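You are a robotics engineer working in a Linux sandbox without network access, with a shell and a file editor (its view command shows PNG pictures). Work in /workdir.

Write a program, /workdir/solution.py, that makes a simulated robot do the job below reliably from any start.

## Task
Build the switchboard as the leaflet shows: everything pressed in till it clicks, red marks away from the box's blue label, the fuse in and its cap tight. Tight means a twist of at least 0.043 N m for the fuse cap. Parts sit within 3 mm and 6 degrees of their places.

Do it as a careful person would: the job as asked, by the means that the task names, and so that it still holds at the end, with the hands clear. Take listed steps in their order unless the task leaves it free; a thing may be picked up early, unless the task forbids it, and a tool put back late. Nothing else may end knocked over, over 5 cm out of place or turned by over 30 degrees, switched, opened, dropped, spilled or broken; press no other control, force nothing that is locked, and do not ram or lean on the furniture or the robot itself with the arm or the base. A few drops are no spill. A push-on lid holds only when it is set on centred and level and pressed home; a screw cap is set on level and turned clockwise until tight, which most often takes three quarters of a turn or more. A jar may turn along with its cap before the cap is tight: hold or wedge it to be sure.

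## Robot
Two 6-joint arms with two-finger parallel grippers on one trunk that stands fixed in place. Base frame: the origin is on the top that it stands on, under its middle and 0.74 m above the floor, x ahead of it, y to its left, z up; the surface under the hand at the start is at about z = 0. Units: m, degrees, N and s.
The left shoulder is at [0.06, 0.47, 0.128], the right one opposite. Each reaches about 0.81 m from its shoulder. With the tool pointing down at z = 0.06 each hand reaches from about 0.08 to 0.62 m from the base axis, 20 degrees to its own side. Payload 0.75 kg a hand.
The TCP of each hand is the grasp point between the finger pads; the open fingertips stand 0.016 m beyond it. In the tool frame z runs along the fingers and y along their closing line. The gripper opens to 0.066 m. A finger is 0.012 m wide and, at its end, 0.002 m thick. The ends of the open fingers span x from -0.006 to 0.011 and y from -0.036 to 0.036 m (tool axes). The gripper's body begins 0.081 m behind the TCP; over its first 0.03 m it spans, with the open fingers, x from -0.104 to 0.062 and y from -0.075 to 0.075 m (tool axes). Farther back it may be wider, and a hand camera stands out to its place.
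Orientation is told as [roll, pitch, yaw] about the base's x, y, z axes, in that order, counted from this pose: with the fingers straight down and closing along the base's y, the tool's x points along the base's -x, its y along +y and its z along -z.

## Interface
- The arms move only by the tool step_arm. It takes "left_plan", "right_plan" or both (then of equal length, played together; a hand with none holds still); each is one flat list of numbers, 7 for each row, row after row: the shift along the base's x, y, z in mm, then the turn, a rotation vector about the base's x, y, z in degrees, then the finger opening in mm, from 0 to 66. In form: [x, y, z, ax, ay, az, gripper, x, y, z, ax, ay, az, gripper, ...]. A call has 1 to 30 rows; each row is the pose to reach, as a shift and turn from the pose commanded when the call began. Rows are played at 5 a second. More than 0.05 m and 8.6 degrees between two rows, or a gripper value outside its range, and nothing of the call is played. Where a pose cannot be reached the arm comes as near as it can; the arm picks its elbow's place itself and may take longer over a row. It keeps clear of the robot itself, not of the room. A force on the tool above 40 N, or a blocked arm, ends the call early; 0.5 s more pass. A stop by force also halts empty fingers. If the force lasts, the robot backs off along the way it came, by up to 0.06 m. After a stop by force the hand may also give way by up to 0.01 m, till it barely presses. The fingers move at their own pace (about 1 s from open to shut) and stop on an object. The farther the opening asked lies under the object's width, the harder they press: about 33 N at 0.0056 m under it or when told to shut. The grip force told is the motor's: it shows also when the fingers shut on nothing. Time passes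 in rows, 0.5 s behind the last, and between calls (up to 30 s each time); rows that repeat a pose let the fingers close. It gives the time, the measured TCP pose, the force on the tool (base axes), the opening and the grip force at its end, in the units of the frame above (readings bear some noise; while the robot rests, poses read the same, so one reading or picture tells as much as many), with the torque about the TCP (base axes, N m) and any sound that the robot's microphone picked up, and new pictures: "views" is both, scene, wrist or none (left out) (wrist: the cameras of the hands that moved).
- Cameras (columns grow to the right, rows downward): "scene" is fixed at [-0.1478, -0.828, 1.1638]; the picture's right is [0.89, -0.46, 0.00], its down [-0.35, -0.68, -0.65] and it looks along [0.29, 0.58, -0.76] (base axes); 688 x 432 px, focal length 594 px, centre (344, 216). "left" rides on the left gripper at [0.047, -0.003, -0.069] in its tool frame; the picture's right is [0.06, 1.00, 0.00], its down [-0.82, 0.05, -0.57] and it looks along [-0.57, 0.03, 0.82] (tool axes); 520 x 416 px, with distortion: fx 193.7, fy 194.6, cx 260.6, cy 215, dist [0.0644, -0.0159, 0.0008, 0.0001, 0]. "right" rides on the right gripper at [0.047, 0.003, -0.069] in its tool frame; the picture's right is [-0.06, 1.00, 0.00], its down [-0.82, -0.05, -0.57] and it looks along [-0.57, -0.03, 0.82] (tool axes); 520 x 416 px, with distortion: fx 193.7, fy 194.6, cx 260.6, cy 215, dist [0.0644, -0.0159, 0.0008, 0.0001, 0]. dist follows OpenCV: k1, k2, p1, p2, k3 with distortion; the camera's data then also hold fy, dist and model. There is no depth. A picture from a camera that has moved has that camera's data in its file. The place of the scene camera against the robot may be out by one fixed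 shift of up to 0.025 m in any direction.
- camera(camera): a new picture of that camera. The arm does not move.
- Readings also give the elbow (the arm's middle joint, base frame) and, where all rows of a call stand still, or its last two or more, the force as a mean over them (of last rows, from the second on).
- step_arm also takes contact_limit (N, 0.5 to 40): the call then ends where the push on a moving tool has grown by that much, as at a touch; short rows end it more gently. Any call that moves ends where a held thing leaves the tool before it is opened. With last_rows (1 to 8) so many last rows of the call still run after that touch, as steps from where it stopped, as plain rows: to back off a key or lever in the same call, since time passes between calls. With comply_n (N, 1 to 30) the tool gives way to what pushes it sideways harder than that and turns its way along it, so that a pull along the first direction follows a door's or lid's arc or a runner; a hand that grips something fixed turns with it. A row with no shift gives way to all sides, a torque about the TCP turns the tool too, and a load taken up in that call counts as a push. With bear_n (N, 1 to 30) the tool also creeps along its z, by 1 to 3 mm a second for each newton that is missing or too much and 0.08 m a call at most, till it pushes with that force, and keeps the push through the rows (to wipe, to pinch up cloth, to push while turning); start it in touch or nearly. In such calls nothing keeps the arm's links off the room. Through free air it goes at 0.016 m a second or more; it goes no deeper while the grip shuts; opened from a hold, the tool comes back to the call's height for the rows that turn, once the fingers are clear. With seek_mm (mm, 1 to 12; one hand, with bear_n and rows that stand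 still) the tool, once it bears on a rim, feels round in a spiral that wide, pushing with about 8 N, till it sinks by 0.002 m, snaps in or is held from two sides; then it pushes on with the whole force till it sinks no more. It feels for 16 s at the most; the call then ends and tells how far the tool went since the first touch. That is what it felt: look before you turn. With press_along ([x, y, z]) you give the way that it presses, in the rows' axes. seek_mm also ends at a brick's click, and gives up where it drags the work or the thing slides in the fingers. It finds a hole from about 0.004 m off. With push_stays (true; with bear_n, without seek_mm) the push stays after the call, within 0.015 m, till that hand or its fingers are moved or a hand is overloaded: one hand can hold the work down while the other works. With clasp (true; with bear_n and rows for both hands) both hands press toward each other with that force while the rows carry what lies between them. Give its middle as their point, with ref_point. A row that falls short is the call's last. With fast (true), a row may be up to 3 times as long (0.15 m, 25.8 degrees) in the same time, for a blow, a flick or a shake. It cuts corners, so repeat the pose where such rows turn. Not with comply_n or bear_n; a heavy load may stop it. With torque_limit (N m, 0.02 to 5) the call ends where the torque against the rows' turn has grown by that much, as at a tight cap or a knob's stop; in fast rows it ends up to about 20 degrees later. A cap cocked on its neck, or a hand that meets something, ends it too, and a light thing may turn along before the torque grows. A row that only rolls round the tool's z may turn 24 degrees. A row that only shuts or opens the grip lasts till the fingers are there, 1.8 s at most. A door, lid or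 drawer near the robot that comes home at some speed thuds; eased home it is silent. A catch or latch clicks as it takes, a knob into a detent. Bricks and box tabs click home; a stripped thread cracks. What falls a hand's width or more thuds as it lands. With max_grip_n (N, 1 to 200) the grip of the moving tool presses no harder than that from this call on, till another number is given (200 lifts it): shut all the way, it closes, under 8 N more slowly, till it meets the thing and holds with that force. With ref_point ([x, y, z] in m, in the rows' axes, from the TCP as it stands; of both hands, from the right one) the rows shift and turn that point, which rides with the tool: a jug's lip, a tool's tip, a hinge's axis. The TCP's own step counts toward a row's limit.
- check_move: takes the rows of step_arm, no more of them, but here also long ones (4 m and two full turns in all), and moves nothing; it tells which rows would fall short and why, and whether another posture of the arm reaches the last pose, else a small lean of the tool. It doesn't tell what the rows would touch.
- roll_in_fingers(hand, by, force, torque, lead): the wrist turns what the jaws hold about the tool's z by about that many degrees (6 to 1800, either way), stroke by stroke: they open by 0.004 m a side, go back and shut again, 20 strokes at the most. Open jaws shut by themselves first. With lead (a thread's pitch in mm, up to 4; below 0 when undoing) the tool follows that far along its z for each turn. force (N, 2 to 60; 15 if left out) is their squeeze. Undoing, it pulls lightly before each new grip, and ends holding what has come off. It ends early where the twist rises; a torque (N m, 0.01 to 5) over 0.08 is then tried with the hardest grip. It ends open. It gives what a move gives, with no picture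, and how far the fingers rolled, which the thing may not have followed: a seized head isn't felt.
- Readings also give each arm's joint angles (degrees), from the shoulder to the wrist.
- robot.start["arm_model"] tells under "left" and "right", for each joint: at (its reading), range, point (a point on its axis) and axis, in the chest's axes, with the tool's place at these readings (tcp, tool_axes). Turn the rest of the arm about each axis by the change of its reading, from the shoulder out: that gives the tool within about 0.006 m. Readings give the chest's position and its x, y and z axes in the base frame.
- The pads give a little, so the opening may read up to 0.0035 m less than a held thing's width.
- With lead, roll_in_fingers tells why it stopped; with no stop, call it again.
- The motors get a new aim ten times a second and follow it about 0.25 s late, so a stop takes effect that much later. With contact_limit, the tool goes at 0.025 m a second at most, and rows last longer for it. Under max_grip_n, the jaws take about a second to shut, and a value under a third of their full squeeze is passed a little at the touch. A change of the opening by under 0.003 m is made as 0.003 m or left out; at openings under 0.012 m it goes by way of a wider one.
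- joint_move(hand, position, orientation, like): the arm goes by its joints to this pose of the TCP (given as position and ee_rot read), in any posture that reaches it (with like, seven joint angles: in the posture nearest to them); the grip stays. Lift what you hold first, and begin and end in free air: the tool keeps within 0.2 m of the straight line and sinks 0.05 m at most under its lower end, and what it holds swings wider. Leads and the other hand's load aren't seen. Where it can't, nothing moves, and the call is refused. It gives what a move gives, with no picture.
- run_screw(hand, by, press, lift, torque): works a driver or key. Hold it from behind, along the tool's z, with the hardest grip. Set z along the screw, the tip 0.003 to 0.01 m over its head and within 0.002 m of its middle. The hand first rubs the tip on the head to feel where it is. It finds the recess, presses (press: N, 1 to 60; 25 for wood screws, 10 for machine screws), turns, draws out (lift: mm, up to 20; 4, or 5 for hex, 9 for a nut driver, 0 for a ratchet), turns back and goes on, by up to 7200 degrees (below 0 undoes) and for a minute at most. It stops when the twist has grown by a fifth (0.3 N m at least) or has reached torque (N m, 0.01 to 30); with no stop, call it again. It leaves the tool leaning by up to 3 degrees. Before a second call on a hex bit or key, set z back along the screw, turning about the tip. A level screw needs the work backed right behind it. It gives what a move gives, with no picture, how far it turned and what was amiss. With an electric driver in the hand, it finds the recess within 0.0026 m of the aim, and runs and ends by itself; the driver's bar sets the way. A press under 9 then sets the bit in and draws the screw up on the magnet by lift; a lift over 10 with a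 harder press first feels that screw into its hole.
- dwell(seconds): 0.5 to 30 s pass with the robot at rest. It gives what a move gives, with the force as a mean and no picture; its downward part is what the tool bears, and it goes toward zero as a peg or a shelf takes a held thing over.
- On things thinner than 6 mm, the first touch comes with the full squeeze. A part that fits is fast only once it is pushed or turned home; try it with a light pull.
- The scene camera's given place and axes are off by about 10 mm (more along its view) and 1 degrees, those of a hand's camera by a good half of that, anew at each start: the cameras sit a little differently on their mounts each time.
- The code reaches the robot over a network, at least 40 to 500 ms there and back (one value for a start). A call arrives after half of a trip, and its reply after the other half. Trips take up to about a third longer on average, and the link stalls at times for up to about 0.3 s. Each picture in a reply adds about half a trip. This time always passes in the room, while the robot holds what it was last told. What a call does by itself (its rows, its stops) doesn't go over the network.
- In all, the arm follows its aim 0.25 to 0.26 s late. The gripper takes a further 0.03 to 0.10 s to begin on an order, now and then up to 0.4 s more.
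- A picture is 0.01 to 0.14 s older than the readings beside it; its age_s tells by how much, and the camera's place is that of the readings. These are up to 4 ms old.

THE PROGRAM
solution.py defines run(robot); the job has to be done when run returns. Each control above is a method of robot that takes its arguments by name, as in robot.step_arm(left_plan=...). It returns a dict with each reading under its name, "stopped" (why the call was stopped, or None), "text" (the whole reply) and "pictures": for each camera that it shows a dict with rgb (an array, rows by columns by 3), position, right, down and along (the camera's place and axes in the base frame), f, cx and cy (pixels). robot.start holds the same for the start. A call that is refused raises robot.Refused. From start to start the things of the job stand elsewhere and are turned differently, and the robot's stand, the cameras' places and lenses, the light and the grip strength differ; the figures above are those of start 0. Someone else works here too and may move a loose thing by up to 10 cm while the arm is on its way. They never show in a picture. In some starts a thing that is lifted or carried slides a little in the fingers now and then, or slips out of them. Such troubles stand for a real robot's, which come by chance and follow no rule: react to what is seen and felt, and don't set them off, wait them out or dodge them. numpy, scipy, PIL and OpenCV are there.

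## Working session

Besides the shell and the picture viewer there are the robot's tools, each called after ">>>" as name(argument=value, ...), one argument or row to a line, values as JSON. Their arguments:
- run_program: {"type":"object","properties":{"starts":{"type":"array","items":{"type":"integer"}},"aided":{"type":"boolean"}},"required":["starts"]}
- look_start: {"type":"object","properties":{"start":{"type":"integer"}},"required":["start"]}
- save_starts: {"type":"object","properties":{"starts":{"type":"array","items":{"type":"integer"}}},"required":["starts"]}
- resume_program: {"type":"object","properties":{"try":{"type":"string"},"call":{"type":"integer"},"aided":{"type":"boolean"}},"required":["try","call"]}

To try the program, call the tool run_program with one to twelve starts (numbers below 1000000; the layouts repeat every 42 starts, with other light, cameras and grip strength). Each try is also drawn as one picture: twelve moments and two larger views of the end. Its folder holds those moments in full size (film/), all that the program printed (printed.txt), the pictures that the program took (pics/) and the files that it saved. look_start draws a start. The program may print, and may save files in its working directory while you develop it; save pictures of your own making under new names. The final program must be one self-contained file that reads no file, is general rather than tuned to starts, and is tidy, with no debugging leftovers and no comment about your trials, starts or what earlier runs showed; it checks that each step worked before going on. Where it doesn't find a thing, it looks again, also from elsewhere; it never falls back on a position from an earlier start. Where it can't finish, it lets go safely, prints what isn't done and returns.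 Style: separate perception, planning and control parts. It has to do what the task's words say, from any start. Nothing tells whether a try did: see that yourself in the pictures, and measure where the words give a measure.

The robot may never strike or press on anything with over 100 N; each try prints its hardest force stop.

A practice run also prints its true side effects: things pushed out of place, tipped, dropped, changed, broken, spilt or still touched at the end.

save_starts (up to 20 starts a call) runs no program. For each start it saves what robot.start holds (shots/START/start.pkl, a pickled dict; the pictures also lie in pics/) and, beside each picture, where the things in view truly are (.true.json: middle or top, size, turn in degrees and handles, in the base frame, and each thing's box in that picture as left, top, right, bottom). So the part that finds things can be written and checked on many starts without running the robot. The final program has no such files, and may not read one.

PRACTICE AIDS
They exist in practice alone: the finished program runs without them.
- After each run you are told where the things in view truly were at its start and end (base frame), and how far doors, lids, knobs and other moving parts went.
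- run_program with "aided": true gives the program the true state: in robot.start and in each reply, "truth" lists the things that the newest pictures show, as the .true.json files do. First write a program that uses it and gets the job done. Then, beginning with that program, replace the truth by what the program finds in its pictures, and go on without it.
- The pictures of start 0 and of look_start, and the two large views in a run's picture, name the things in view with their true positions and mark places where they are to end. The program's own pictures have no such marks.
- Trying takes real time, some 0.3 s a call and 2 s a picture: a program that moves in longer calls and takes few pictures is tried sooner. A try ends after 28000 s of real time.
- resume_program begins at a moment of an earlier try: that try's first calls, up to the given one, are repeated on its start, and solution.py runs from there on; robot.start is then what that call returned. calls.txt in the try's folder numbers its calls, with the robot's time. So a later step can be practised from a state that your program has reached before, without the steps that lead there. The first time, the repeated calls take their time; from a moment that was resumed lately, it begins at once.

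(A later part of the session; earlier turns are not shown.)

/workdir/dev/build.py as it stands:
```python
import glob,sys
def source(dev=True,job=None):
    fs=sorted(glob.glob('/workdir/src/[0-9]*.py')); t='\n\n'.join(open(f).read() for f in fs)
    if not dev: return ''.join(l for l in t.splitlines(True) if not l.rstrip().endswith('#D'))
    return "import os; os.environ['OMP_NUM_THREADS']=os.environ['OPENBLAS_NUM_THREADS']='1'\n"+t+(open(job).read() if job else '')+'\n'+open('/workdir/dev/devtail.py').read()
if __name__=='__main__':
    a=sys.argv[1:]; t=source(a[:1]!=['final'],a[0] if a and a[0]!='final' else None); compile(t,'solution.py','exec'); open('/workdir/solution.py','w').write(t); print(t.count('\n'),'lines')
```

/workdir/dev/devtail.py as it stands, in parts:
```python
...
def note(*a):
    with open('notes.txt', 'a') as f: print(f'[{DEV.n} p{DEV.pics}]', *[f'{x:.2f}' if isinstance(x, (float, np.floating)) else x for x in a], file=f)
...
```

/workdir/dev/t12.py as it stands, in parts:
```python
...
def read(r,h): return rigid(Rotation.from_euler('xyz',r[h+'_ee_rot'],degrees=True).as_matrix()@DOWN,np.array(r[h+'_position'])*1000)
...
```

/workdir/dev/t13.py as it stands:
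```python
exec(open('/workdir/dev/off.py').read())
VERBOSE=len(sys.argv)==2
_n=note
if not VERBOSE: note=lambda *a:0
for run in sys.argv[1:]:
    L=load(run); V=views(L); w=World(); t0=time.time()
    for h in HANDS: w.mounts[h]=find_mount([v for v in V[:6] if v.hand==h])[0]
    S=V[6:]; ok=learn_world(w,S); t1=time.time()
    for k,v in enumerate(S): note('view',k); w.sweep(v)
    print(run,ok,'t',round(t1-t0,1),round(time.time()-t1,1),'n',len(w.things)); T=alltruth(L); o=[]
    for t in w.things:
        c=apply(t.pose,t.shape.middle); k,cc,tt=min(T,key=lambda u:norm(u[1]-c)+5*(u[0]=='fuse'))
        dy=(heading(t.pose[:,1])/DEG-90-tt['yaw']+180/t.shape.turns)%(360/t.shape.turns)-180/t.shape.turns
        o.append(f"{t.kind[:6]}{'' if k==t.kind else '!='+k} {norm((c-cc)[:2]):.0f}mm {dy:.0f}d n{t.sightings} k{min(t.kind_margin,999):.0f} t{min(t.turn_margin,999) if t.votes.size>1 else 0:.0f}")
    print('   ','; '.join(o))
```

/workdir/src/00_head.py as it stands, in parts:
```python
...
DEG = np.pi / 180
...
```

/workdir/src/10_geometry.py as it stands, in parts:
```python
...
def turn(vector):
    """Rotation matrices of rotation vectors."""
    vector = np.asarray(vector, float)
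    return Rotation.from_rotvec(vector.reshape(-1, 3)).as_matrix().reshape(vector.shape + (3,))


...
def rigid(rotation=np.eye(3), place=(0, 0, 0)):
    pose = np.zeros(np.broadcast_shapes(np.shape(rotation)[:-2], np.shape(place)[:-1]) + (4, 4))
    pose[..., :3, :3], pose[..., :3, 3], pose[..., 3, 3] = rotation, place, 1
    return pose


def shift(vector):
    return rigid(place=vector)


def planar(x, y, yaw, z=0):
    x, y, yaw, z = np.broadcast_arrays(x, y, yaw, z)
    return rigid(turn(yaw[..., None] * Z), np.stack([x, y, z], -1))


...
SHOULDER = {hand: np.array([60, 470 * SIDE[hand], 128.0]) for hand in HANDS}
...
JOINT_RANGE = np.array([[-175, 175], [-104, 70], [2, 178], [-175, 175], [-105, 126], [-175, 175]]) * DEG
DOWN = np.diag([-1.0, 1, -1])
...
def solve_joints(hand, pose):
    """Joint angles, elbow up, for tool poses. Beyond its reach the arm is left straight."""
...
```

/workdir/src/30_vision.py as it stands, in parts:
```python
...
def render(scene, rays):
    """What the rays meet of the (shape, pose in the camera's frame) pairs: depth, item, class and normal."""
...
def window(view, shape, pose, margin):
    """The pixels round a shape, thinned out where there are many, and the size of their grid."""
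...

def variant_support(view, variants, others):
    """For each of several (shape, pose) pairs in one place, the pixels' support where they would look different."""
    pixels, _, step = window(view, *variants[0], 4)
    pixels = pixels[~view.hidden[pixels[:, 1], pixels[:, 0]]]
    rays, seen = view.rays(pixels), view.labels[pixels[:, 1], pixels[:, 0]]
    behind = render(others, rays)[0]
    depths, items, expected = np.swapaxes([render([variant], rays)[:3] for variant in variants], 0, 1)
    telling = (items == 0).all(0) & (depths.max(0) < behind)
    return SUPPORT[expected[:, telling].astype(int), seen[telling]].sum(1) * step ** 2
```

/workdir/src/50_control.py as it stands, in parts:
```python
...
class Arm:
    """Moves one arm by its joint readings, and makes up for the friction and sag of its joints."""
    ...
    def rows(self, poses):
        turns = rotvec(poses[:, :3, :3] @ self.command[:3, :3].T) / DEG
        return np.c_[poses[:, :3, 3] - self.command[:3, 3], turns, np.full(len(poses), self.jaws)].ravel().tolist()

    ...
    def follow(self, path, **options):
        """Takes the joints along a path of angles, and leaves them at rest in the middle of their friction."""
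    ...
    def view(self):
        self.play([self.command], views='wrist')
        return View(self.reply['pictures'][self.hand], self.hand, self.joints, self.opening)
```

```bash
cd /workdir/src; python - <<'E'
p='30_vision.py'; t=open(p).read()
t=t[:t.index("def variant_support")]+'''def variant_support(view, variants, others):
    """For each of several (shape, pose) pairs with one outline, how well its markings match the picture."""
    pixels, size, step = window(view, *variants[0], 4)
    rays = view.rays(pixels)
    drawn = [render([variant], rays) for variant in variants]
    telling = np.all([depth < np.inf for depth, *_ in drawn], 0)
    telling &= (drawn[0][0] < render(others, rays)[0]) & ~view.hidden[pixels[:, 1], pixels[:, 0]]
    telling = ndimage.binary_erosion(telling.reshape(size))
    if telling.sum() < 20:
        return np.zeros(len(variants))

    def detail(colours, blur):
        colours = colours.reshape(*size, 3).astype(np.float32)
        logs = np.log(cv2.GaussianBlur(colours, (0, 0), blur) + 15)[telling]
        return logs - np.median(logs, 0)
    seen = detail(view.image[pixels[:, 1], pixels[:, 0]], 0.6)
    misses = [detail(colour, 0.6 + 0.5 / step) - seen for _, _, _, colour, _ in drawn]
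    costs = [0.5 * miss.mean(1) ** 2 + 6 * miss.var(1) for miss in misses]
    return -8 * step ** 2 * np.minimum(costs, 0.5).sum(1)
'''
open(p,'w').write(t)
E
cd ../dev; python t13.py 013_start10 013_start12 013_start18 > o1.txt & python t13.py 013_start23 013_start40 013_start3 > o2.txt; wait; cat o1.txt o2.txt | sed -E 's/ [0-9]+mm//g; s/(frame|block|fuse c)[^;]*;//g'
cat > x_near.py <<'E'

def run(robot):
    a=Arm(robot,'right'); h='right'
    def go(a,T):
        q0,q1=a.joints,solve_joints(a.hand,T); n=int(abs(q1-q0).max()/(3*DEG))+1
        a.follow(q0+(q1-q0)*np.arange(1,n+1)[:,None]/n)
    out=[]
    for centre,az0,rs,start in ((SHOULDER[h]*(1,1,0),70,(110,125,140,160,185,220),260),(np.zeros(3),-20,(70,85,100,120,150,180),260)):
      for yaw in (0,45,90,135,165):
        F=shift(centre)@planar(0,0,az0*DEG); 
        for lean in (0,-20,-40,20,40):
            if lean and yaw not in (0,165,90): continue
            Rr=turn((yaw*(1 if az0>0 else 1))*DEG*Z)@turn(-lean*DEG*Y)@DOWN
            T0=F@rigid(Rr,(start,0,150)); q=solve_joints(h,T0)
            if (q<JOINT_RANGE[:,0]+.1).any() or (q>JOINT_RANGE[:,1]-.1).any(): continue
            go(a,T0); s=''; why=''
            for r in rs:
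                P=np.array([F@rigid(Rr,(r,0,150)),F@rigid(Rr,(r,0,15))]); t=robot.check_move(right_plan=a.rows(P))['text']
                bad='short' in t and 'row' in t and not t.startswith('all'); s+=f' {r}:{"x" if bad else "ok"}'
                if bad: why=t[:150].replace('\n',' ')
            note(az0,'yaw',yaw,'lean',lean,s,why)
    note(t)
E
cd ..; python dev/build.py dev/x_near.py
```

```text
013_start10 True t 8.6 9.9 n 15
    box -0d n23 k999 t999; fuse h!=switch -0d n2 k5 t999; switch 179d n3 k13 t0; switch 0d n2 k196 t87; switch!=bell push 180d n3 k14 t1; socket -0d n5 k311 t551; knob -3d n6 k999 t298; fuse h -1d n5 k652 t999; pilot  -0d n5 k291 t999;     regula -1d n2 k302 t56; socket 0d n5 k213 t461
013_start12 True t 7.1 5.8 n 14
    box 0d n23 k999 t999; switch!=fuse holder -180d n1 k7 t0; fuse h!=switch 0d n2 k558 t999; fuse h!=bell push -0d n4 k999 t999;  switch -1d n3 k17 t0; switch 0d n5 k176 t62; pilot  -0d n5 k999 t999; knob 1d n6 k999 t181; socket -0d n3 k221 t569; regula 0d n2 k402 t51; socket 0d n2 k344 t635;  frame 0d n4 k999 t0
013_start18 True t 6.0 7.5 n 15
    box 0d n22 k999 t999; switch 0d n1 k15 t0; fuse h!=bell push -0d n2 k416 t999; knob -1d n5 k999 t183; pilot  1d n6 k909 t999; fuse h!=switch 1d n5 k38 t999; fuse h 0d n5 k999 t999; switch 0d n6 k367 t120;   socket 0d n3 k407 t791; socket 1d n1 k430 t832;  regula 1d n3 k575 t233; frame 0d n2 k999 t0
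013_start23 True t 7.5 7.2 n 15
    box -0d n24 k999 t771; switch 1d n7 k35 t62; switch 179d n2 k5 t0; switch!=pilot light -0d n1 k4 t0; bell p -0d n7 k999 t231; fuse h -0d n6 k351 t999; switch -0d n5 k139 t7; socket 0d n7 k481 t999;  regula 1d n2 k289 t91; socket 0d n1 k172 t337;  knob 1d n4 k999 t225;  frame 0d n6 k999 t0
013_start40 True t 6.7 6.3 n 14
    box 1d n22 k999 t504; fuse h!=pilot light 1d n3 k999 t999; switch -180d n2 k5 t0; fuse h!=switch -0d n3 k179 t999; socket 0d n5 k369 t599; fuse h -0d n5 k4 t999;  bell p 0d n5 k999 t213;  knob -4d n3 k999 t304; socket 0d n2 k299 t641; regula -0d n2 k360 t99;  frame 1d n3 k999 t0
013_start3 True t 8.0 7.4 n 15
    box 0d n27 k999 t579; pilot !=switch 1d n5 k154 t999;  switch 0d n4 k67 t124; fuse h -0d n5 k481 t999; switch 179d n3 k11 t-0; fuse h!=pilot light -0d n4 k184 t999; switch!=bell push -180d n6 k1 t0; socket 0d n2 k397 t751; socket 1d n1 k370 t723;  regula 0d n1 k287 t159;  knob 2d n3 k999 t374; fuse c 7d n5 k999 t0
1146 lines
```

>>> run_program(
  starts=[8],
  aided=true,
)

```text
start 8: the program ran to its end; ended at 158 s after 226 calls; force stops 0; side effects: none; picture: runs/014_start8/film.png
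truly, at the start (base frame, m): switchboard box middle [0.25, -0.169, 0.02], turned -179.0 degrees; cartridge fuse middle [0.448, -0.463, 0.021], turned -65.0 degrees; switch module middle [0.447, -0.057, 0.011], turned 42.0 degrees; socket module middle [0.46, -0.142, 0.016], turned -97.0 degrees; switch module middle [0.175, -0.019, 0.011], turned 13.0 degrees; socket module middle [0.2, -0.34, 0.016], turned 104.0 degrees; fuse holder module middle [0.199, 0.232, 0.011], turned 23.0 degrees; pilot light module middle [0.438, -0.212, 0.01], turned 135.0 degrees; switch module middle [0.222, 0.088, 0.011], turned 112.0 degrees; bell push module middle [0.367, -0.041, 0.01], turned -113.0 degrees; fan regulator module middle [0.378, -0.293, 0.021], turned -115.0 degrees; regulator knob middle [0.366, -0.558, 0.008], turned 174.0 degrees; fuse cap middle [0.05, -0.194, 0.009], turned 98.0 degrees; cover frame middle [0.397, 0.191, 0.004], turned 89.0 degrees; cover frame middle [0.243, -0.553, 0.004], turned 121.0 degrees; fuse block middle [0.448, -0.463, 0.008], turned -65.0 degrees
truly, at the end (base frame, m): switchboard box middle [0.25, -0.169, 0.02], turned -179.0 degrees; cartridge fuse middle [0.448, -0.463, 0.021], turned -65.0 degrees; switch module middle [0.447, -0.057, 0.011], turned 42.0 degrees; switch module middle [0.175, -0.019, 0.011], turned 13.0 degrees; socket module middle [0.2, -0.34, 0.016], turned 104.0 degrees; fuse holder module middle [0.199, 0.232, 0.011], turned 23.0 degrees; switch module middle [0.222, 0.088, 0.011], turned 112.0 degrees; bell push module middle [0.367, -0.041, 0.01], turned -113.0 degrees; fan regulator module middle [0.378, -0.293, 0.021], turned -115.0 degrees; regulator knob middle [0.366, -0.558, 0.008], turned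 174.0 degrees; fuse cap middle [0.05, -0.194, 0.009], turned 98.0 degrees; cover frame middle [0.397, 0.191, 0.004], turned 89.0 degrees; cover frame middle [0.243, -0.553, 0.004], turned 121.0 degrees; switchboard leaflet middle [0.613, -0.134, 0.133], turned -89.0 degrees; lamp oil bowl middle [0.33, 0.365, 0.012], turned -90.0 degrees; wide lamp collar middle [0.21, 0.37, 0.006], turned -90.0 degrees
```

```bash
cd /workdir/runs; cat 014*/notes.txt | cut -c1-260
```

```text
[7 p0] 70 yaw 0 lean 0  110:x 125:x 140:x 160:ok 185:ok 220:ok right hand would fall short: row 2 (row 2: the arm would meet the robot's body; short by 0.006 m and 0.0 degrees; no clear posture reaches the last po
[14 p0] 70 yaw 0 lean -20  110:x 125:x 140:ok 160:ok 185:ok 220:ok right hand would fall short: row 2 (row 2: the arm would meet the robot's body; short by 0.059 m and 0.0 degrees; another posture of the arm reaches t
[21 p0] 70 yaw 0 lean -40  110:x 125:x 140:ok 160:ok 185:ok 220:ok right hand would fall short: row 2 (row 2: the arm would meet the robot's body; short by 0.08 m and 0.0 degrees; another posture of the arm reaches th
[28 p0] 70 yaw 0 lean 20  110:x 125:x 140:x 160:x 185:x 220:ok right hand would fall short: row 2 (row 2: the arm would meet the robot's body; short by 0.019 m and 0.0 degrees; no clear posture reaches the last po
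[35 p0] 70 yaw 0 lean 40  110:x 125:x 140:x 160:x 185:x 220:ok right hand would fall short: row 2 (row 2: the arm would meet the robot's body; short by 0.055 m and 0.0 degrees; no clear posture reaches the last po
[42 p0] 70 yaw 45 lean 0  110:x 125:x 140:x 160:x 185:ok 220:ok right hand would fall short: row 2 (row 2: the arm would meet the robot's body; short by 0.037 m and 0.0 degrees; no clear posture reaches the last po
[49 p0] 70 yaw 90 lean 0  110:x 125:x 140:x 160:x 185:ok 220:ok right hand would fall short: row 2 (row 2: the arm would meet the robot's body; short by 0.052 m and 0.0 degrees; no clear posture reaches the last po
[56 p0] 70 yaw 90 lean -20  110:x 125:x 140:x 160:x 185:ok 220:ok right hand would fall short: row 2 (row 2: the arm would meet the robot's body; short by 0.052 m and 0.0 degrees; no clear posture reaches the last po
[63 p0] 70 yaw 90 lean -40  110:x 125:x 140:x 160:x 185:ok 220:ok right hand would fall short: row 2 (row 2: the arm would meet the robot's body; short by 0.062 m and 0.0 degrees; no clear posture reaches the last po
[70 p0] 70 yaw 90 lean 20  110:x 125:x 140:x 160:x 185:ok 220:ok right hand would fall short: row 2 (row 2: the arm would meet the robot's body; short by 0.059 m and 0.0 degrees; no clear posture reaches the last po
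[77 p0] 70 yaw 90 lean 40  110:x 125:x 140:x 160:x 185:x 220:ok right hand would fall short: row 2 (row 2: the arm would meet the robot's body; short by 0.004 m and 0.0 degrees; another posture of the arm reaches t
[84 p0] 70 yaw 135 lean 0  110:x 125:x 140:x 160:x 185:ok 220:ok right hand would fall short: row 2 (row 2: the arm would meet the robot's body; short by 0.047 m and 0.0 degrees; no clear posture reaches the last po
[91 p0] 70 yaw 165 lean 0  110:x 125:x 140:x 160:x 185:ok 220:ok right hand would fall short: row 2 (row 2: the arm would meet the robot's body; short by 0.01 m and 0.0 degrees; no clear posture reaches the last pos
[98 p0] 70 yaw 165 lean -20  110:x 125:x 140:x 160:x 185:x 220:x right hand would fall short: row 2 (row 2: the arm would meet the robot's body; short by 0.024 m and 0.0 degrees; no clear posture reaches the last po
[105 p0] 70 yaw 165 lean -40  110:x 125:x 140:x 160:x 185:x 220:x right hand would fall short: row 2 (row 2: the arm would meet the robot's body; short by 0.072 m and 0.0 degrees; no clear posture reaches the last po
[112 p0] 70 yaw 165 lean 20  110:x 125:x 140:ok 160:ok 185:ok 220:ok right hand would fall short: row 2 (row 2: the arm would meet the robot's body; short by 0.087 m and 0.0 degrees; no clear posture reaches the last po
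[121 p0] -20 yaw 0 lean 0  70:x 85:x 100:ok 120:ok 150:ok 180:ok right hand would fall short: row 2 (row 2: the arm would meet the robot's body; short by 0.008 m and 0.0 degrees; no clear posture reaches the last po
[128 p0] -20 yaw 0 lean -20  70:ok 85:ok 100:ok 120:ok 150:ok 180:ok 
[135 p0] -20 yaw 0 lean -40  70:ok 85:ok 100:ok 120:ok 150:ok 180:ok 
[142 p0] -20 yaw 0 lean 20  70:x 85:x 100:x 120:ok 150:ok 180:ok right hand would fall short: row 2 (row 2: the arm would meet the robot's body; short by 0.045 m and 0.0 degrees; no clear posture reaches the last po
[149 p0] -20 yaw 0 lean 40  70:x 85:x 100:x 120:x 150:x 180:ok right hand would fall short: row 2 (row 2: the arm would meet the robot's body; short by 0.017 m and 0.0 degrees; no clear posture reaches the last po
[156 p0] -20 yaw 45 lean 0  70:x 85:x 100:ok 120:ok 150:ok 180:ok right hand would fall short: row 2 (row 2: the arm would meet the robot's body; short by 0.039 m and 0.0 degrees; no clear posture reaches the last po
[163 p0] -20 yaw 90 lean 0  70:x 85:x 100:x 120:ok 150:ok 180:ok right hand would fall short: row 2 (row 2: the arm would meet the robot's body; short by 0.022 m and 0.0 degrees; no clear posture reaches the last po
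[164 p0] stop right right hand out of reach, approached as far as the arm can: row 4 (row 4: the arm would meet the other arm; short by 0.004 m and 2.0 degrees)
[170 p0] -20 yaw 90 lean -20  70:x 85:x 100:x 120:x 150:x 180:x right hand would fall short: row 1, 2 (row 1: the arm would meet the other arm; short by 0.118 m and 18.0 degrees; another posture of the arm reaches 
[177 p0] -20 yaw 90 lean 20  70:x 85:x 100:x 120:ok 150:ok 180:ok right hand would fall short: row 2 (row 2: the arm would meet the robot's body; short by 0.043 m and 0.0 degrees; no clear posture reaches the last po
[184 p0] -20 yaw 90 lean 40  70:x 85:x 100:x 120:ok 150:ok 180:ok right hand would fall short: row 2 (row 2: the arm would meet the robot's body; short by 0.043 m and 0.0 degrees; no clear posture reaches the last po
[191 p0] -20 yaw 135 lean 0  70:x 85:x 100:x 120:ok 150:ok 180:ok right hand would fall short: row 2 (row 2: the arm would meet the robot's body; short by 0.015 m and 0.0 degrees; no clear posture reaches the last po
[198 p0] -20 yaw 165 lean 0  70:x 85:x 100:x 120:x 150:ok 180:ok right hand would fall short: row 2 (row 2: the arm would meet the robot's body; short by 0.015 m and 0.0 degrees; no clear posture reaches the last po
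[205 p0] -20 yaw 165 lean -20  70:x 85:x 100:x 120:x 150:x 180:ok right hand would fall short: row 2 (row 2: the arm would meet the robot's body; short by 0.041 m and 0.0 degrees; no clear posture reaches the last po
[206 p0] stop right the right wrist leant on something, up to 13 N | stops so far: 1 | stopped in row 9 (right hand): the arm was blocked (hand on the other arm); the commanded pose is now the measured one
[212 p0] -20 yaw 165 lean -40  70:x 85:x 100:x 120:x 150:x 180:x right hand would fall short: row 2 (row 2: the arm would meet the robot's body; short by 0.055 m and 0.0 degrees; no clear posture reaches the last po
[219 p0] -20 yaw 165 lean 20  70:ok 85:ok 100:ok 120:ok 150:ok 180:ok 
[226 p0] -20 yaw 165 lean 40  70:ok 85:ok 100:ok 120:ok 150:ok 180:ok 
[226 p0] every row is in reach
[226 p0] cpu 0.46
```

```bash
cd /workdir; ls -la . src dev; wc -l src/*
```

```text
.:
total 96
drwxr-xr-x  8 agent agent  4096 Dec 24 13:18 .
drwxr-xr-x 22 root  root   4096 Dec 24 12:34 ..
drwxr-xr-x  3 agent agent  4096 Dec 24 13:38 dev
drwxr-xr-x  2 agent agent  4096 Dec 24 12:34 pics
drwxr-xr-x 24 agent agent  4096 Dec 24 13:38 runs
drwxr-xr-x 47 agent agent  4096 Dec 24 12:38 shots
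-rw-r--r--  1 agent agent 60524 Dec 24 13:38 solution.py
drwxr-xr-x  2 agent agent  4096 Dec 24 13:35 src
drwxr-xr-x  3 agent agent  4096 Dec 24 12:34 start0

dev:
total 137368
drwxr-xr-x 3 agent agent      4096 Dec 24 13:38 .
drwxr-xr-x 8 agent agent      4096 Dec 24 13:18 ..
drwxr-xr-x 2 agent agent      4096 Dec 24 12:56 __pycache__
-rw-r--r-- 1 agent agent    157470 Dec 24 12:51 arm.pkl
-rw-r--r-- 1 agent agent      2049 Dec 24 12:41 base.py
-rw-r--r-- 1 agent agent       627 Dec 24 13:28 build.py
-rw-r--r-- 1 agent agent      1622 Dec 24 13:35 devtail.py
-rw-r--r-- 1 agent agent      1148 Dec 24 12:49 fing.pkl
-rw-r--r-- 1 agent agent      1226 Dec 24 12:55 kin.py
-rw-r--r-- 1 agent agent    105303 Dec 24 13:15 layouts.pkl
-rw-r--r-- 1 agent agent   5432963 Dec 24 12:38 m0.png
-rw-r--r-- 1 agent agent   1835357 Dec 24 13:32 m1.png
-rw-r--r-- 1 agent agent   2736389 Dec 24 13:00 m2.png
-rw-r--r-- 1 agent agent   2930357 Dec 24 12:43 m3.png
-rw-r--r-- 1 agent agent       633 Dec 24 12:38 mont.py
-rw-r--r-- 1 agent agent      1379 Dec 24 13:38 o1.txt
-rw-r--r-- 1 agent agent      1356 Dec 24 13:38 o2.txt
-rw-r--r-- 1 agent agent 127321837 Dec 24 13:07 obs.pkl
-rw-r--r-- 1 agent agent      2208 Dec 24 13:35 off.py
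-rw-r--r-- 1 agent agent      1463 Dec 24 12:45 t1.py
-rw-r--r-- 1 agent agent      3496 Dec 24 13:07 t10.py
-rw-r--r-- 1 agent agent      1088 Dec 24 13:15 t11.py
-rw-r--r-- 1 agent agent      1426 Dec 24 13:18 t12.py
-rw-r--r-- 1 agent agent       927 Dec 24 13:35 t13.py
-rw-r--r-- 1 agent agent      3811 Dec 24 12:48 t2.py
-rw-r--r-- 1 agent agent      2486 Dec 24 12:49 t3.py
-rw-r--r-- 1 agent agent       508 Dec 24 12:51 t4.py
-rw-r--r-- 1 agent agent      3111 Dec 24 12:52 t5.py
-rw-r--r-- 1 agent agent      1305 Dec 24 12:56 t6.py
-rw-r--r-- 1 agent agent      1640 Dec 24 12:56 t7.py
-rw-r--r-- 1 agent agent       683 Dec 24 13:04 t8.py
-rw-r--r-- 1 agent agent      2817 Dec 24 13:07 t9.py
-rw-r--r-- 1 agent agent     10632 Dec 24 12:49 vis.py
-rw-r--r-- 1 agent agent      1167 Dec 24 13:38 x_near.py
-rw-r--r-- 1 agent agent       957 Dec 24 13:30 x_survey.py

src:
total 76
drwxr-xr-x 2 agent agent  4096 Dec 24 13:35 .
drwxr-xr-x 8 agent agent  4096 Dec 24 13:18 ..
-rw-r--r-- 1 agent agent   487 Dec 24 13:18 00_head.py
-rw-r--r-- 1 agent agent  6065 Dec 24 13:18 10_geometry.py
-rw-r--r-- 1 agent agent  8326 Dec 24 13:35 20_parts.py
-rw-r--r-- 1 agent agent 19170 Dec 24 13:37 30_vision.py
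-rw-r--r-- 1 agent agent 19836 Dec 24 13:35 35_world.py
-rw-r--r-- 1 agent agent  3760 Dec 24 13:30 50_control.py
   19 src/00_head.py
  144 src/10_geometry.py
  147 src/20_parts.py
  330 src/30_vision.py
  358 src/35_world.py
   81 src/50_control.py
 1079 total
```

```bash
cd /workdir; cat src/00_head.py src/10_geometry.py src/20_parts.py
```

```text
"""Builds the switchboard of the leaflet with two soft arms and their hand cameras.

Lengths are in mm and angles in radians, except at the robot's interface. Poses are 4 x 4 matrices.
"""
import itertools

import cv2
import numpy as np
from scipy import ndimage
from scipy.optimize import least_squares
from scipy.spatial import ConvexHull
from scipy.spatial.transform import Rotation

DEG = np.pi / 180
X, Y, Z = np.eye(3)


class Trouble(Exception):
    """A step didn't work out."""
# ======================================================================================================
# Geometry
# ======================================================================================================

def turn(vector):
    """Rotation matrices of rotation vectors."""
    vector = np.asarray(vector, float)
    return Rotation.from_rotvec(vector.reshape(-1, 3)).as_matrix().reshape(vector.shape + (3,))


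def rotvec(matrix):
    return Rotation.from_matrix(matrix).as_rotvec()


def rigid(rotation=np.eye(3), place=(0, 0, 0)):
    pose = np.zeros(np.broadcast_shapes(np.shape(rotation)[:-2], np.shape(place)[:-1]) + (4, 4))
    pose[..., :3, :3], pose[..., :3, 3], pose[..., 3, 3] = rotation, place, 1
    return pose


def shift(vector):
    return rigid(place=vector)


def planar(x, y, yaw, z=0):
    x, y, yaw, z = np.broadcast_arrays(x, y, yaw, z)
    return rigid(turn(yaw[..., None] * Z), np.stack([x, y, z], -1))


def inverse(pose):
    back = np.swapaxes(pose[..., :3, :3], -1, -2)
    return rigid(back, -(back @ pose[..., :3, 3:])[..., 0])


def apply(pose, points):
    """Points (n x 3, or a single one) carried by a pose or by each of a stack of poses."""
    offset = pose[..., :3, 3] if np.ndim(points) == 1 else pose[..., None, :3, 3]
    return np.asarray(points, float) @ np.swapaxes(pose[..., :3, :3], -1, -2) + offset


def twist(change):
    """The pose of a small change: a shift and a rotation vector."""
    change = np.asarray(change, float)
    return rigid(turn(change[..., 3:]), change[..., :3])


def untwist(pose):
    return np.concatenate([pose[..., :3, 3], rotvec(pose[..., :3, :3])], -1)


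def adjoint(pose):
    """Takes a small change from a pose's own axes to its parent's."""
    rotation = pose[:3, :3]
    return np.block([[rotation, np.cross(pose[:3, 3], rotation.T).T], [np.zeros((3, 3)), rotation]])


def blend(first, last, shares):
    """Poses on the straight way between two."""
    shares = np.asarray(shares, float)[..., None]
    swing = rotvec(last[:3, :3] @ first[:3, :3].T)
    return rigid(turn(shares * swing) @ first[:3, :3], first[:3, 3] + shares * (last[:3, 3] - first[:3, 3]))


def norm(vectors):
    return np.linalg.norm(vectors, axis=-1)


def unit(vectors):
    return vectors / (norm(vectors)[..., None] + 1e-12)


def heading(vector):
    return np.arctan2(vector[..., 1], vector[..., 0])


def angle_between(first, second):
    return np.arccos(np.clip((unit(first) * unit(second)).sum(-1), -1, 1))


def lattice(*axes):
    return np.stack(np.meshgrid(*axes, indexing='ij'), -1).reshape(-1, len(axes)).astype(float)


# ======================================================================================================
# The robot's build
# ======================================================================================================

HANDS = ('left', 'right')
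SIDE = {'left': 1, 'right': -1}
SHOULDER = {hand: np.array([60, 470 * SIDE[hand], 128.0]) for hand in HANDS}
UPPER_ARM, FOREARM, HAND_LENGTH = np.array([59.45, 0, 300]), 300.0, 199.8
JOINT_RANGE = np.array([[-175, 175], [-104, 70], [2, 178], [-175, 175], [-105, 126], [-175, 175]]) * DEG
DOWN = np.diag([-1.0, 1, -1])
OPEN = 66.0

# Edges of a finger, told from the plane of its pad: the tip's two corners and the ways back from them.
TIP_FRONT, TIP_REAR = np.array([7.685, 0.254, 16.06]), np.array([-2.148, -0.157, 14.87])
EDGE_FRONT, EDGE_REAR = np.array([0.183, 0.485, -1]), np.array([-0.374, 0.105, -1])
TIP = np.array([2.8, 0, 15.5])
CAMERA_MOUNT = {
    hand: rigid(Rotation.from_matrix([[0.06 * s, -0.8168, -0.5738], [0.9982, 0.049 * s, 0.0342 * s],
                                      [0, -0.5748, 0.8183]]).as_matrix(), (46.8, -2.75 * s, -68.5))
    for hand, s in SIDE.items()}


def chain(hand, joints):
    """The tool's pose and the places of elbow and wrist at these joint angles."""
    angle = np.moveaxis(np.asarray(joints, float), -1, 0)[..., None]
    roll = -SIDE[hand] * Z
    rotation = turn(angle[0] * roll) @ turn(angle[1] * Y)
    elbow = SHOULDER[hand] + rotation @ UPPER_ARM
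    rotation = rotation @ turn(angle[2] * Y)
    wrist = elbow + rotation[..., 2] * FOREARM
    rotation = rotation @ turn(angle[3] * roll) @ turn(angle[4] * Y) @ turn(angle[5] * roll)
    return rigid(rotation, wrist + rotation[..., 2] * HAND_LENGTH), elbow, wrist


def solve_joints(hand, pose):
    """Joint angles, elbow up, for tool poses. Beyond its reach the arm is left straight."""
    sign, upper = -SIDE[hand], norm(UPPER_ARM)
    wrist = pose[..., :3, 3] - pose[..., :3, 2] * HAND_LENGTH - SHOULDER[hand]
    azimuth, crank = heading(wrist), np.arctan2(UPPER_ARM[0], UPPER_ARM[2])
    bend = np.arccos(np.clip((norm(wrist) ** 2 - upper ** 2 - FOREARM ** 2) / (2 * upper * FOREARM), -1, 1))
    lean = (np.arctan2(norm(wrist[..., :2]), wrist[..., 2])
            - np.arctan2(FOREARM * np.sin(bend), upper + FOREARM * np.cos(bend)))
    rest = turn(-(lean + bend)[..., None] * Y) @ turn(-azimuth[..., None] * Z) @ pose[..., :3, :3]
    return np.stack([sign * azimuth, lean - crank, bend + crank,
                     sign * np.arctan2(rest[..., 1, 2], rest[..., 0, 2]),
                     np.arccos(np.clip(rest[..., 2, 2], -1, 1)),
                     sign * np.arctan2(rest[..., 2, 1], -rest[..., 2, 0])], -1)


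def gravity_load(hand, joints):
    """The links' weight about each joint, in units of one link at 100 mm."""
    pose, elbow, wrist = chain(hand, joints)
    middles = [(SHOULDER[hand] + elbow) / 2, (elbow + wrist) / 2, wrist + 80 * pose[..., :3, 2]]
    across = turn(-SIDE[hand] * joints[..., :1] * Z)[..., 1]
    along = unit(wrist - elbow) * -SIDE[hand]
    pitch = (turn(joints[..., 3:4] * along) @ across[..., None])[..., 0]
    load = np.zeros(np.shape(joints))
    for joint, point, axis, first in ((1, SHOULDER[hand], across, 0), (2, elbow, across, 1),
                                      (3, wrist, along, 2), (4, wrist, pitch, 2)):
        load[..., joint] = sum((np.cross(m - point, -Z) * axis).sum(-1) for m in middles[first:]) / 100
    return load
# ======================================================================================================
# The parts, and where the leaflet puts them
# ======================================================================================================

# Classes of pixels, and the paints of the parts: a class and a colour in a white-balanced picture.
TABLE, WHITE, DARK, SLATE, WARM, RED, GREEN = range(7)
PAINT = {'table': (TABLE, (85, 112, 106)), 'white': (WHITE, (165, 172, 176)), 'steel': (WHITE, (110, 125, 140)),
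         'dark': (DARK, (46, 48, 56)), 'black': (DARK, (24, 24, 28)), 'slate': (SLATE, (95, 105, 122)),
         'tan': (WARM, (150, 135, 85)), 'wood': (WARM, (160, 125, 80)), 'yellow': (WARM, (140, 135, 40)),
         'red': (RED, (140, 40, 40)), 'green': (GREEN, (35, 120, 60))}

PITCH, ROW, PLATE_TOP = 22.5, 39.0, 40.0
BODY_HEIGHT, FACE_HEIGHT = 22.0, 31.0
NARROW = ('switch', 'fuse holder', 'pilot light', 'bell push')
WIDE = ('socket', 'regulator')


def cuboid(xs, ys, zs):
    return lattice(xs, ys, zs)


def rod(radius, zs, x=0, y=0, sides=16):
    angles = np.arange(sides) * 2 * np.pi / sides
    return np.array([(x + radius * np.cos(a), y + radius * np.sin(a), z) for z in zs for a in angles])


def both(half):
    return -half, half


class Shape:
    """A part as painted convex solids, with points along its edges and the ways in which it can rest."""

    def __init__(self, solids, rests, turns=1, spacing=2.0):
        self.turns = turns
        self.classes = np.array([PAINT[paint][0] for paint, _ in solids])
        self.colours = np.array([PAINT[paint][1] for paint, _ in solids], float)
        self.solids = [corners for _, corners in solids]
        self.corners = np.concatenate(self.solids)
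        self.low, self.high = self.corners.min(0), self.corners.max(0)
        self.middle, self.radius = (self.low + self.high) / 2, norm(self.high - self.low) / 2
        self.rests = [self.resting(turn(np.array(rest) * DEG)) for rest in rests]
        planes, edges = [], []
        for corners in self.solids:
            hull = ConvexHull(corners)
            _, first, face = np.unique(hull.equations.round(4) + 0.0, axis=0, return_index=True, return_inverse=True)
            planes.append(hull.equations[first])
            for one, (triangle, neighbours) in enumerate(zip(hull.simplices, hull.neighbors)):
                for corner, other in enumerate(neighbours):
                    if other > one and face[one] != face[other]:
                        a, b = corners[np.delete(triangle, corner)]
                        count = max(1, round(norm(b - a) / spacing))
                        edges += [(a + (b - a) * (k + 0.5) / count, (b - a) / count,
                                   hull.equations[one, :3], hull.equations[other, :3]) for k in range(count)]
        self.planes = np.concatenate(planes)
        self.owner = np.repeat(np.arange(len(planes)), [len(p) for p in planes])
        self.first_plane = np.searchsorted(self.owner, np.arange(len(planes)))
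        edges = np.array(edges)
        self.points, self.steps, self.sides = edges[:, 0], edges[:, 1], edges[:, 2:]

    def resting(self, rotation):
        """The pose in which the part, turned so, lies on the table with its middle over the origin."""
        middle = rotation @ self.middle
        return rigid(rotation, (-middle[0], -middle[1], -(self.corners @ rotation[2]).min()))

    def cast(self, origin, rays):
        """For each ray: how far along it the part is met, on which solid, and the normal there."""
        slope = (self.planes[:, :3] @ rays.T).astype(np.float32)
        slope[slope == 0] = 1e-9
        depth = -(self.planes[:, :3] @ origin + self.planes[:, 3]).astype(np.float32)[:, None] / slope
        entries = np.where(slope < 0, depth, -np.inf)
        near = np.maximum.reduceat(entries, self.first_plane)
        far = np.minimum.reduceat(np.where(slope > 0, depth, np.inf), self.first_plane)
        near[(near > far) | (near < 0)] = np.inf
        solid = near.argmin(0)
        face = np.where(self.owner[:, None] == solid, entries, -np.inf).argmax(0)
        return near.min(0), solid, self.planes[face, :3]

    def distance(self, points):
        """From the part's bounding box; below zero inside it."""
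        beyond = np.abs(points - self.middle) - (self.high - self.low) / 2
        return norm(np.maximum(beyond, 0)) + np.minimum(beyond.max(-1), 0)


def box_shape():
    wall, slot, divider = 3, 19.45, 1.57
    x, y, plate = 88 - wall, 78 - wall, (PLATE_TOP - 12, PLATE_TOP)
    solids = [('white', cuboid(both(88), (s * y, s * 78), (0, PLATE_TOP))) for s in both(1)]
    solids += [('white', cuboid((s * x, s * 88), both(y), (0, PLATE_TOP))) for s in both(1)]
    solids += [('slate', cuboid(both(x), ys, plate)) for ys in ((-y, -ROW - slot), both(ROW - slot), (ROW + slot, y))]
    for row, cuts in ((ROW, (-2, 0, 1)), (-ROW, (-2, -1, 0, 1))):
        bars = [(s * x, s * (3 * PITCH - divider)) for s in both(1)]
        bars += [(cut * PITCH - divider, cut * PITCH + divider) for cut in cuts]
        solids += [('slate', cuboid(xs, (row - slot, row + slot), plate)) for xs in bars]
    return Shape(solids + [('black', cuboid(both(x), both(y), (1, 15)))], [(0, 0, 0)], spacing=3.0)


def module_shape(wide, face, turns=1):
    body, cap = (20.5, 22.2) if wide else (9.3, 11.0)
    foot = cuboid(both(body - 2), both(17.1), [0])
    solids = [('dark', np.concatenate([foot, cuboid(both(body), both(19.1), (3, BODY_HEIGHT))])),
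              ('white', cuboid(both(cap), both(22.5), (BODY_HEIGHT, FACE_HEIGHT)))]
    rests = [(0, 0, 0), (0, 85, 0), (0, -85, 0), (80, 0, 0), (-80, 0, 0), (0, 180, 0)]
    return Shape(solids + face, rests, turns)


def rocker(half, ys, proud):
    """A piece of the switch's sloping rocker."""
    return np.array([(x, y, z) for x in both(half) for y in ys for z in (30, 33.5 - 0.067 * y + proud)])


def frame_shape():
    bars = [cuboid(both(74), (s * 22.9, s * 29.3), (0, 8)) for s in both(1)]
    bars += [cuboid((s * 67.7, s * 74), both(22.9), (0, 8)) for s in both(1)]
    return Shape([('tan', bar) for bar in bars], [(0, 0, 0)], turns=2, spacing=3.0)


PRINT = (30, FACE_HEIGHT + 0.1)
ROUND_RESTS = [(0, 0, 0), (0, 90, 0), (0, 180, 0)]
SHAPES = {
    'box': box_shape(),
    'switch': module_shape(False, [('white', rocker(9.4, both(20.5), 0)), ('red', rocker(4, (15.6, 18.5), 0.1))]),
    'fuse holder': module_shape(False, [('dark', rod(5.9, (30, 35.2)))], turns=2),
    'pilot light': module_shape(False, [('green', cuboid(both(6.3), both(13.1), (30, 32)))], turns=2),
    'bell push': module_shape(False, [('yellow', cuboid(both(9), (-16.6, 13.4), (30, 33.3))),
                                      ('red', cuboid(both(3.8), (16.6, 19.5), PRINT))]),
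    'socket': module_shape(True, [('red', cuboid(both(3.9), (18.1, 20.9), PRINT)),
                                  ('black', rod(4.1, PRINT, 0, 10.4, 10))]
                           + [('black', rod(2.7, PRINT, x, -11.6, 8)) for x in both(9.55)]),
    'regulator': module_shape(True, [('red', cuboid(both(3.9), (17.2, 20), PRINT)), ('steel', rod(3, (30, 40.5)))]),
    'frame': frame_shape(),
    'knob': Shape([('dark', rod(12.4, (0, 16))), ('red', cuboid(both(1.5), (1, 12), (15, 16.4)))], ROUND_RESTS),
    'fuse cap': Shape([('dark', rod(9.5, (0, 18)))], ROUND_RESTS, turns=12),
    'fuse': Shape([('steel', rod(3, (0, 5), sides=12)), ('white', rod(3, (5, 27), sides=12)),
                   ('steel', rod(3, (27, 32), sides=12))], ROUND_RESTS[:2], turns=12),
    'block': Shape([('wood', cuboid(both(22), both(22), (0, 15.5)))], [(0, 0, 0)], turns=4),
}
FUSE_IN_BLOCK = shift(5 * Z)

# The modules in the leaflet's order, each with its middle in the box's frame. The blue label is at -y.
SLOTS = [(kind, shift((x * PITCH, y, PLATE_TOP - BODY_HEIGHT))) for kind, x, y in (
    ('switch', -2.5, ROW), ('socket', -1, ROW), ('switch', 0.5, ROW), ('socket', 2, ROW),
    ('fuse holder', -2.5, -ROW), ('pilot light', -1.5, -ROW), ('switch', -0.5, -ROW),
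    ('bell push', 0.5, -ROW), ('regulator', 2, -ROW))]
FRAME_SEATS = [shift((0, y, PLATE_TOP)) for y in (ROW, -ROW)]
STOCK = {'box': 1, 'switch': 3, 'fuse holder': 1, 'pilot light': 1, 'bell push': 1, 'socket': 2, 'regulator': 1,
         'frame': 2, 'knob': 1, 'fuse cap': 1, 'block': 1, 'fuse': 1}
```

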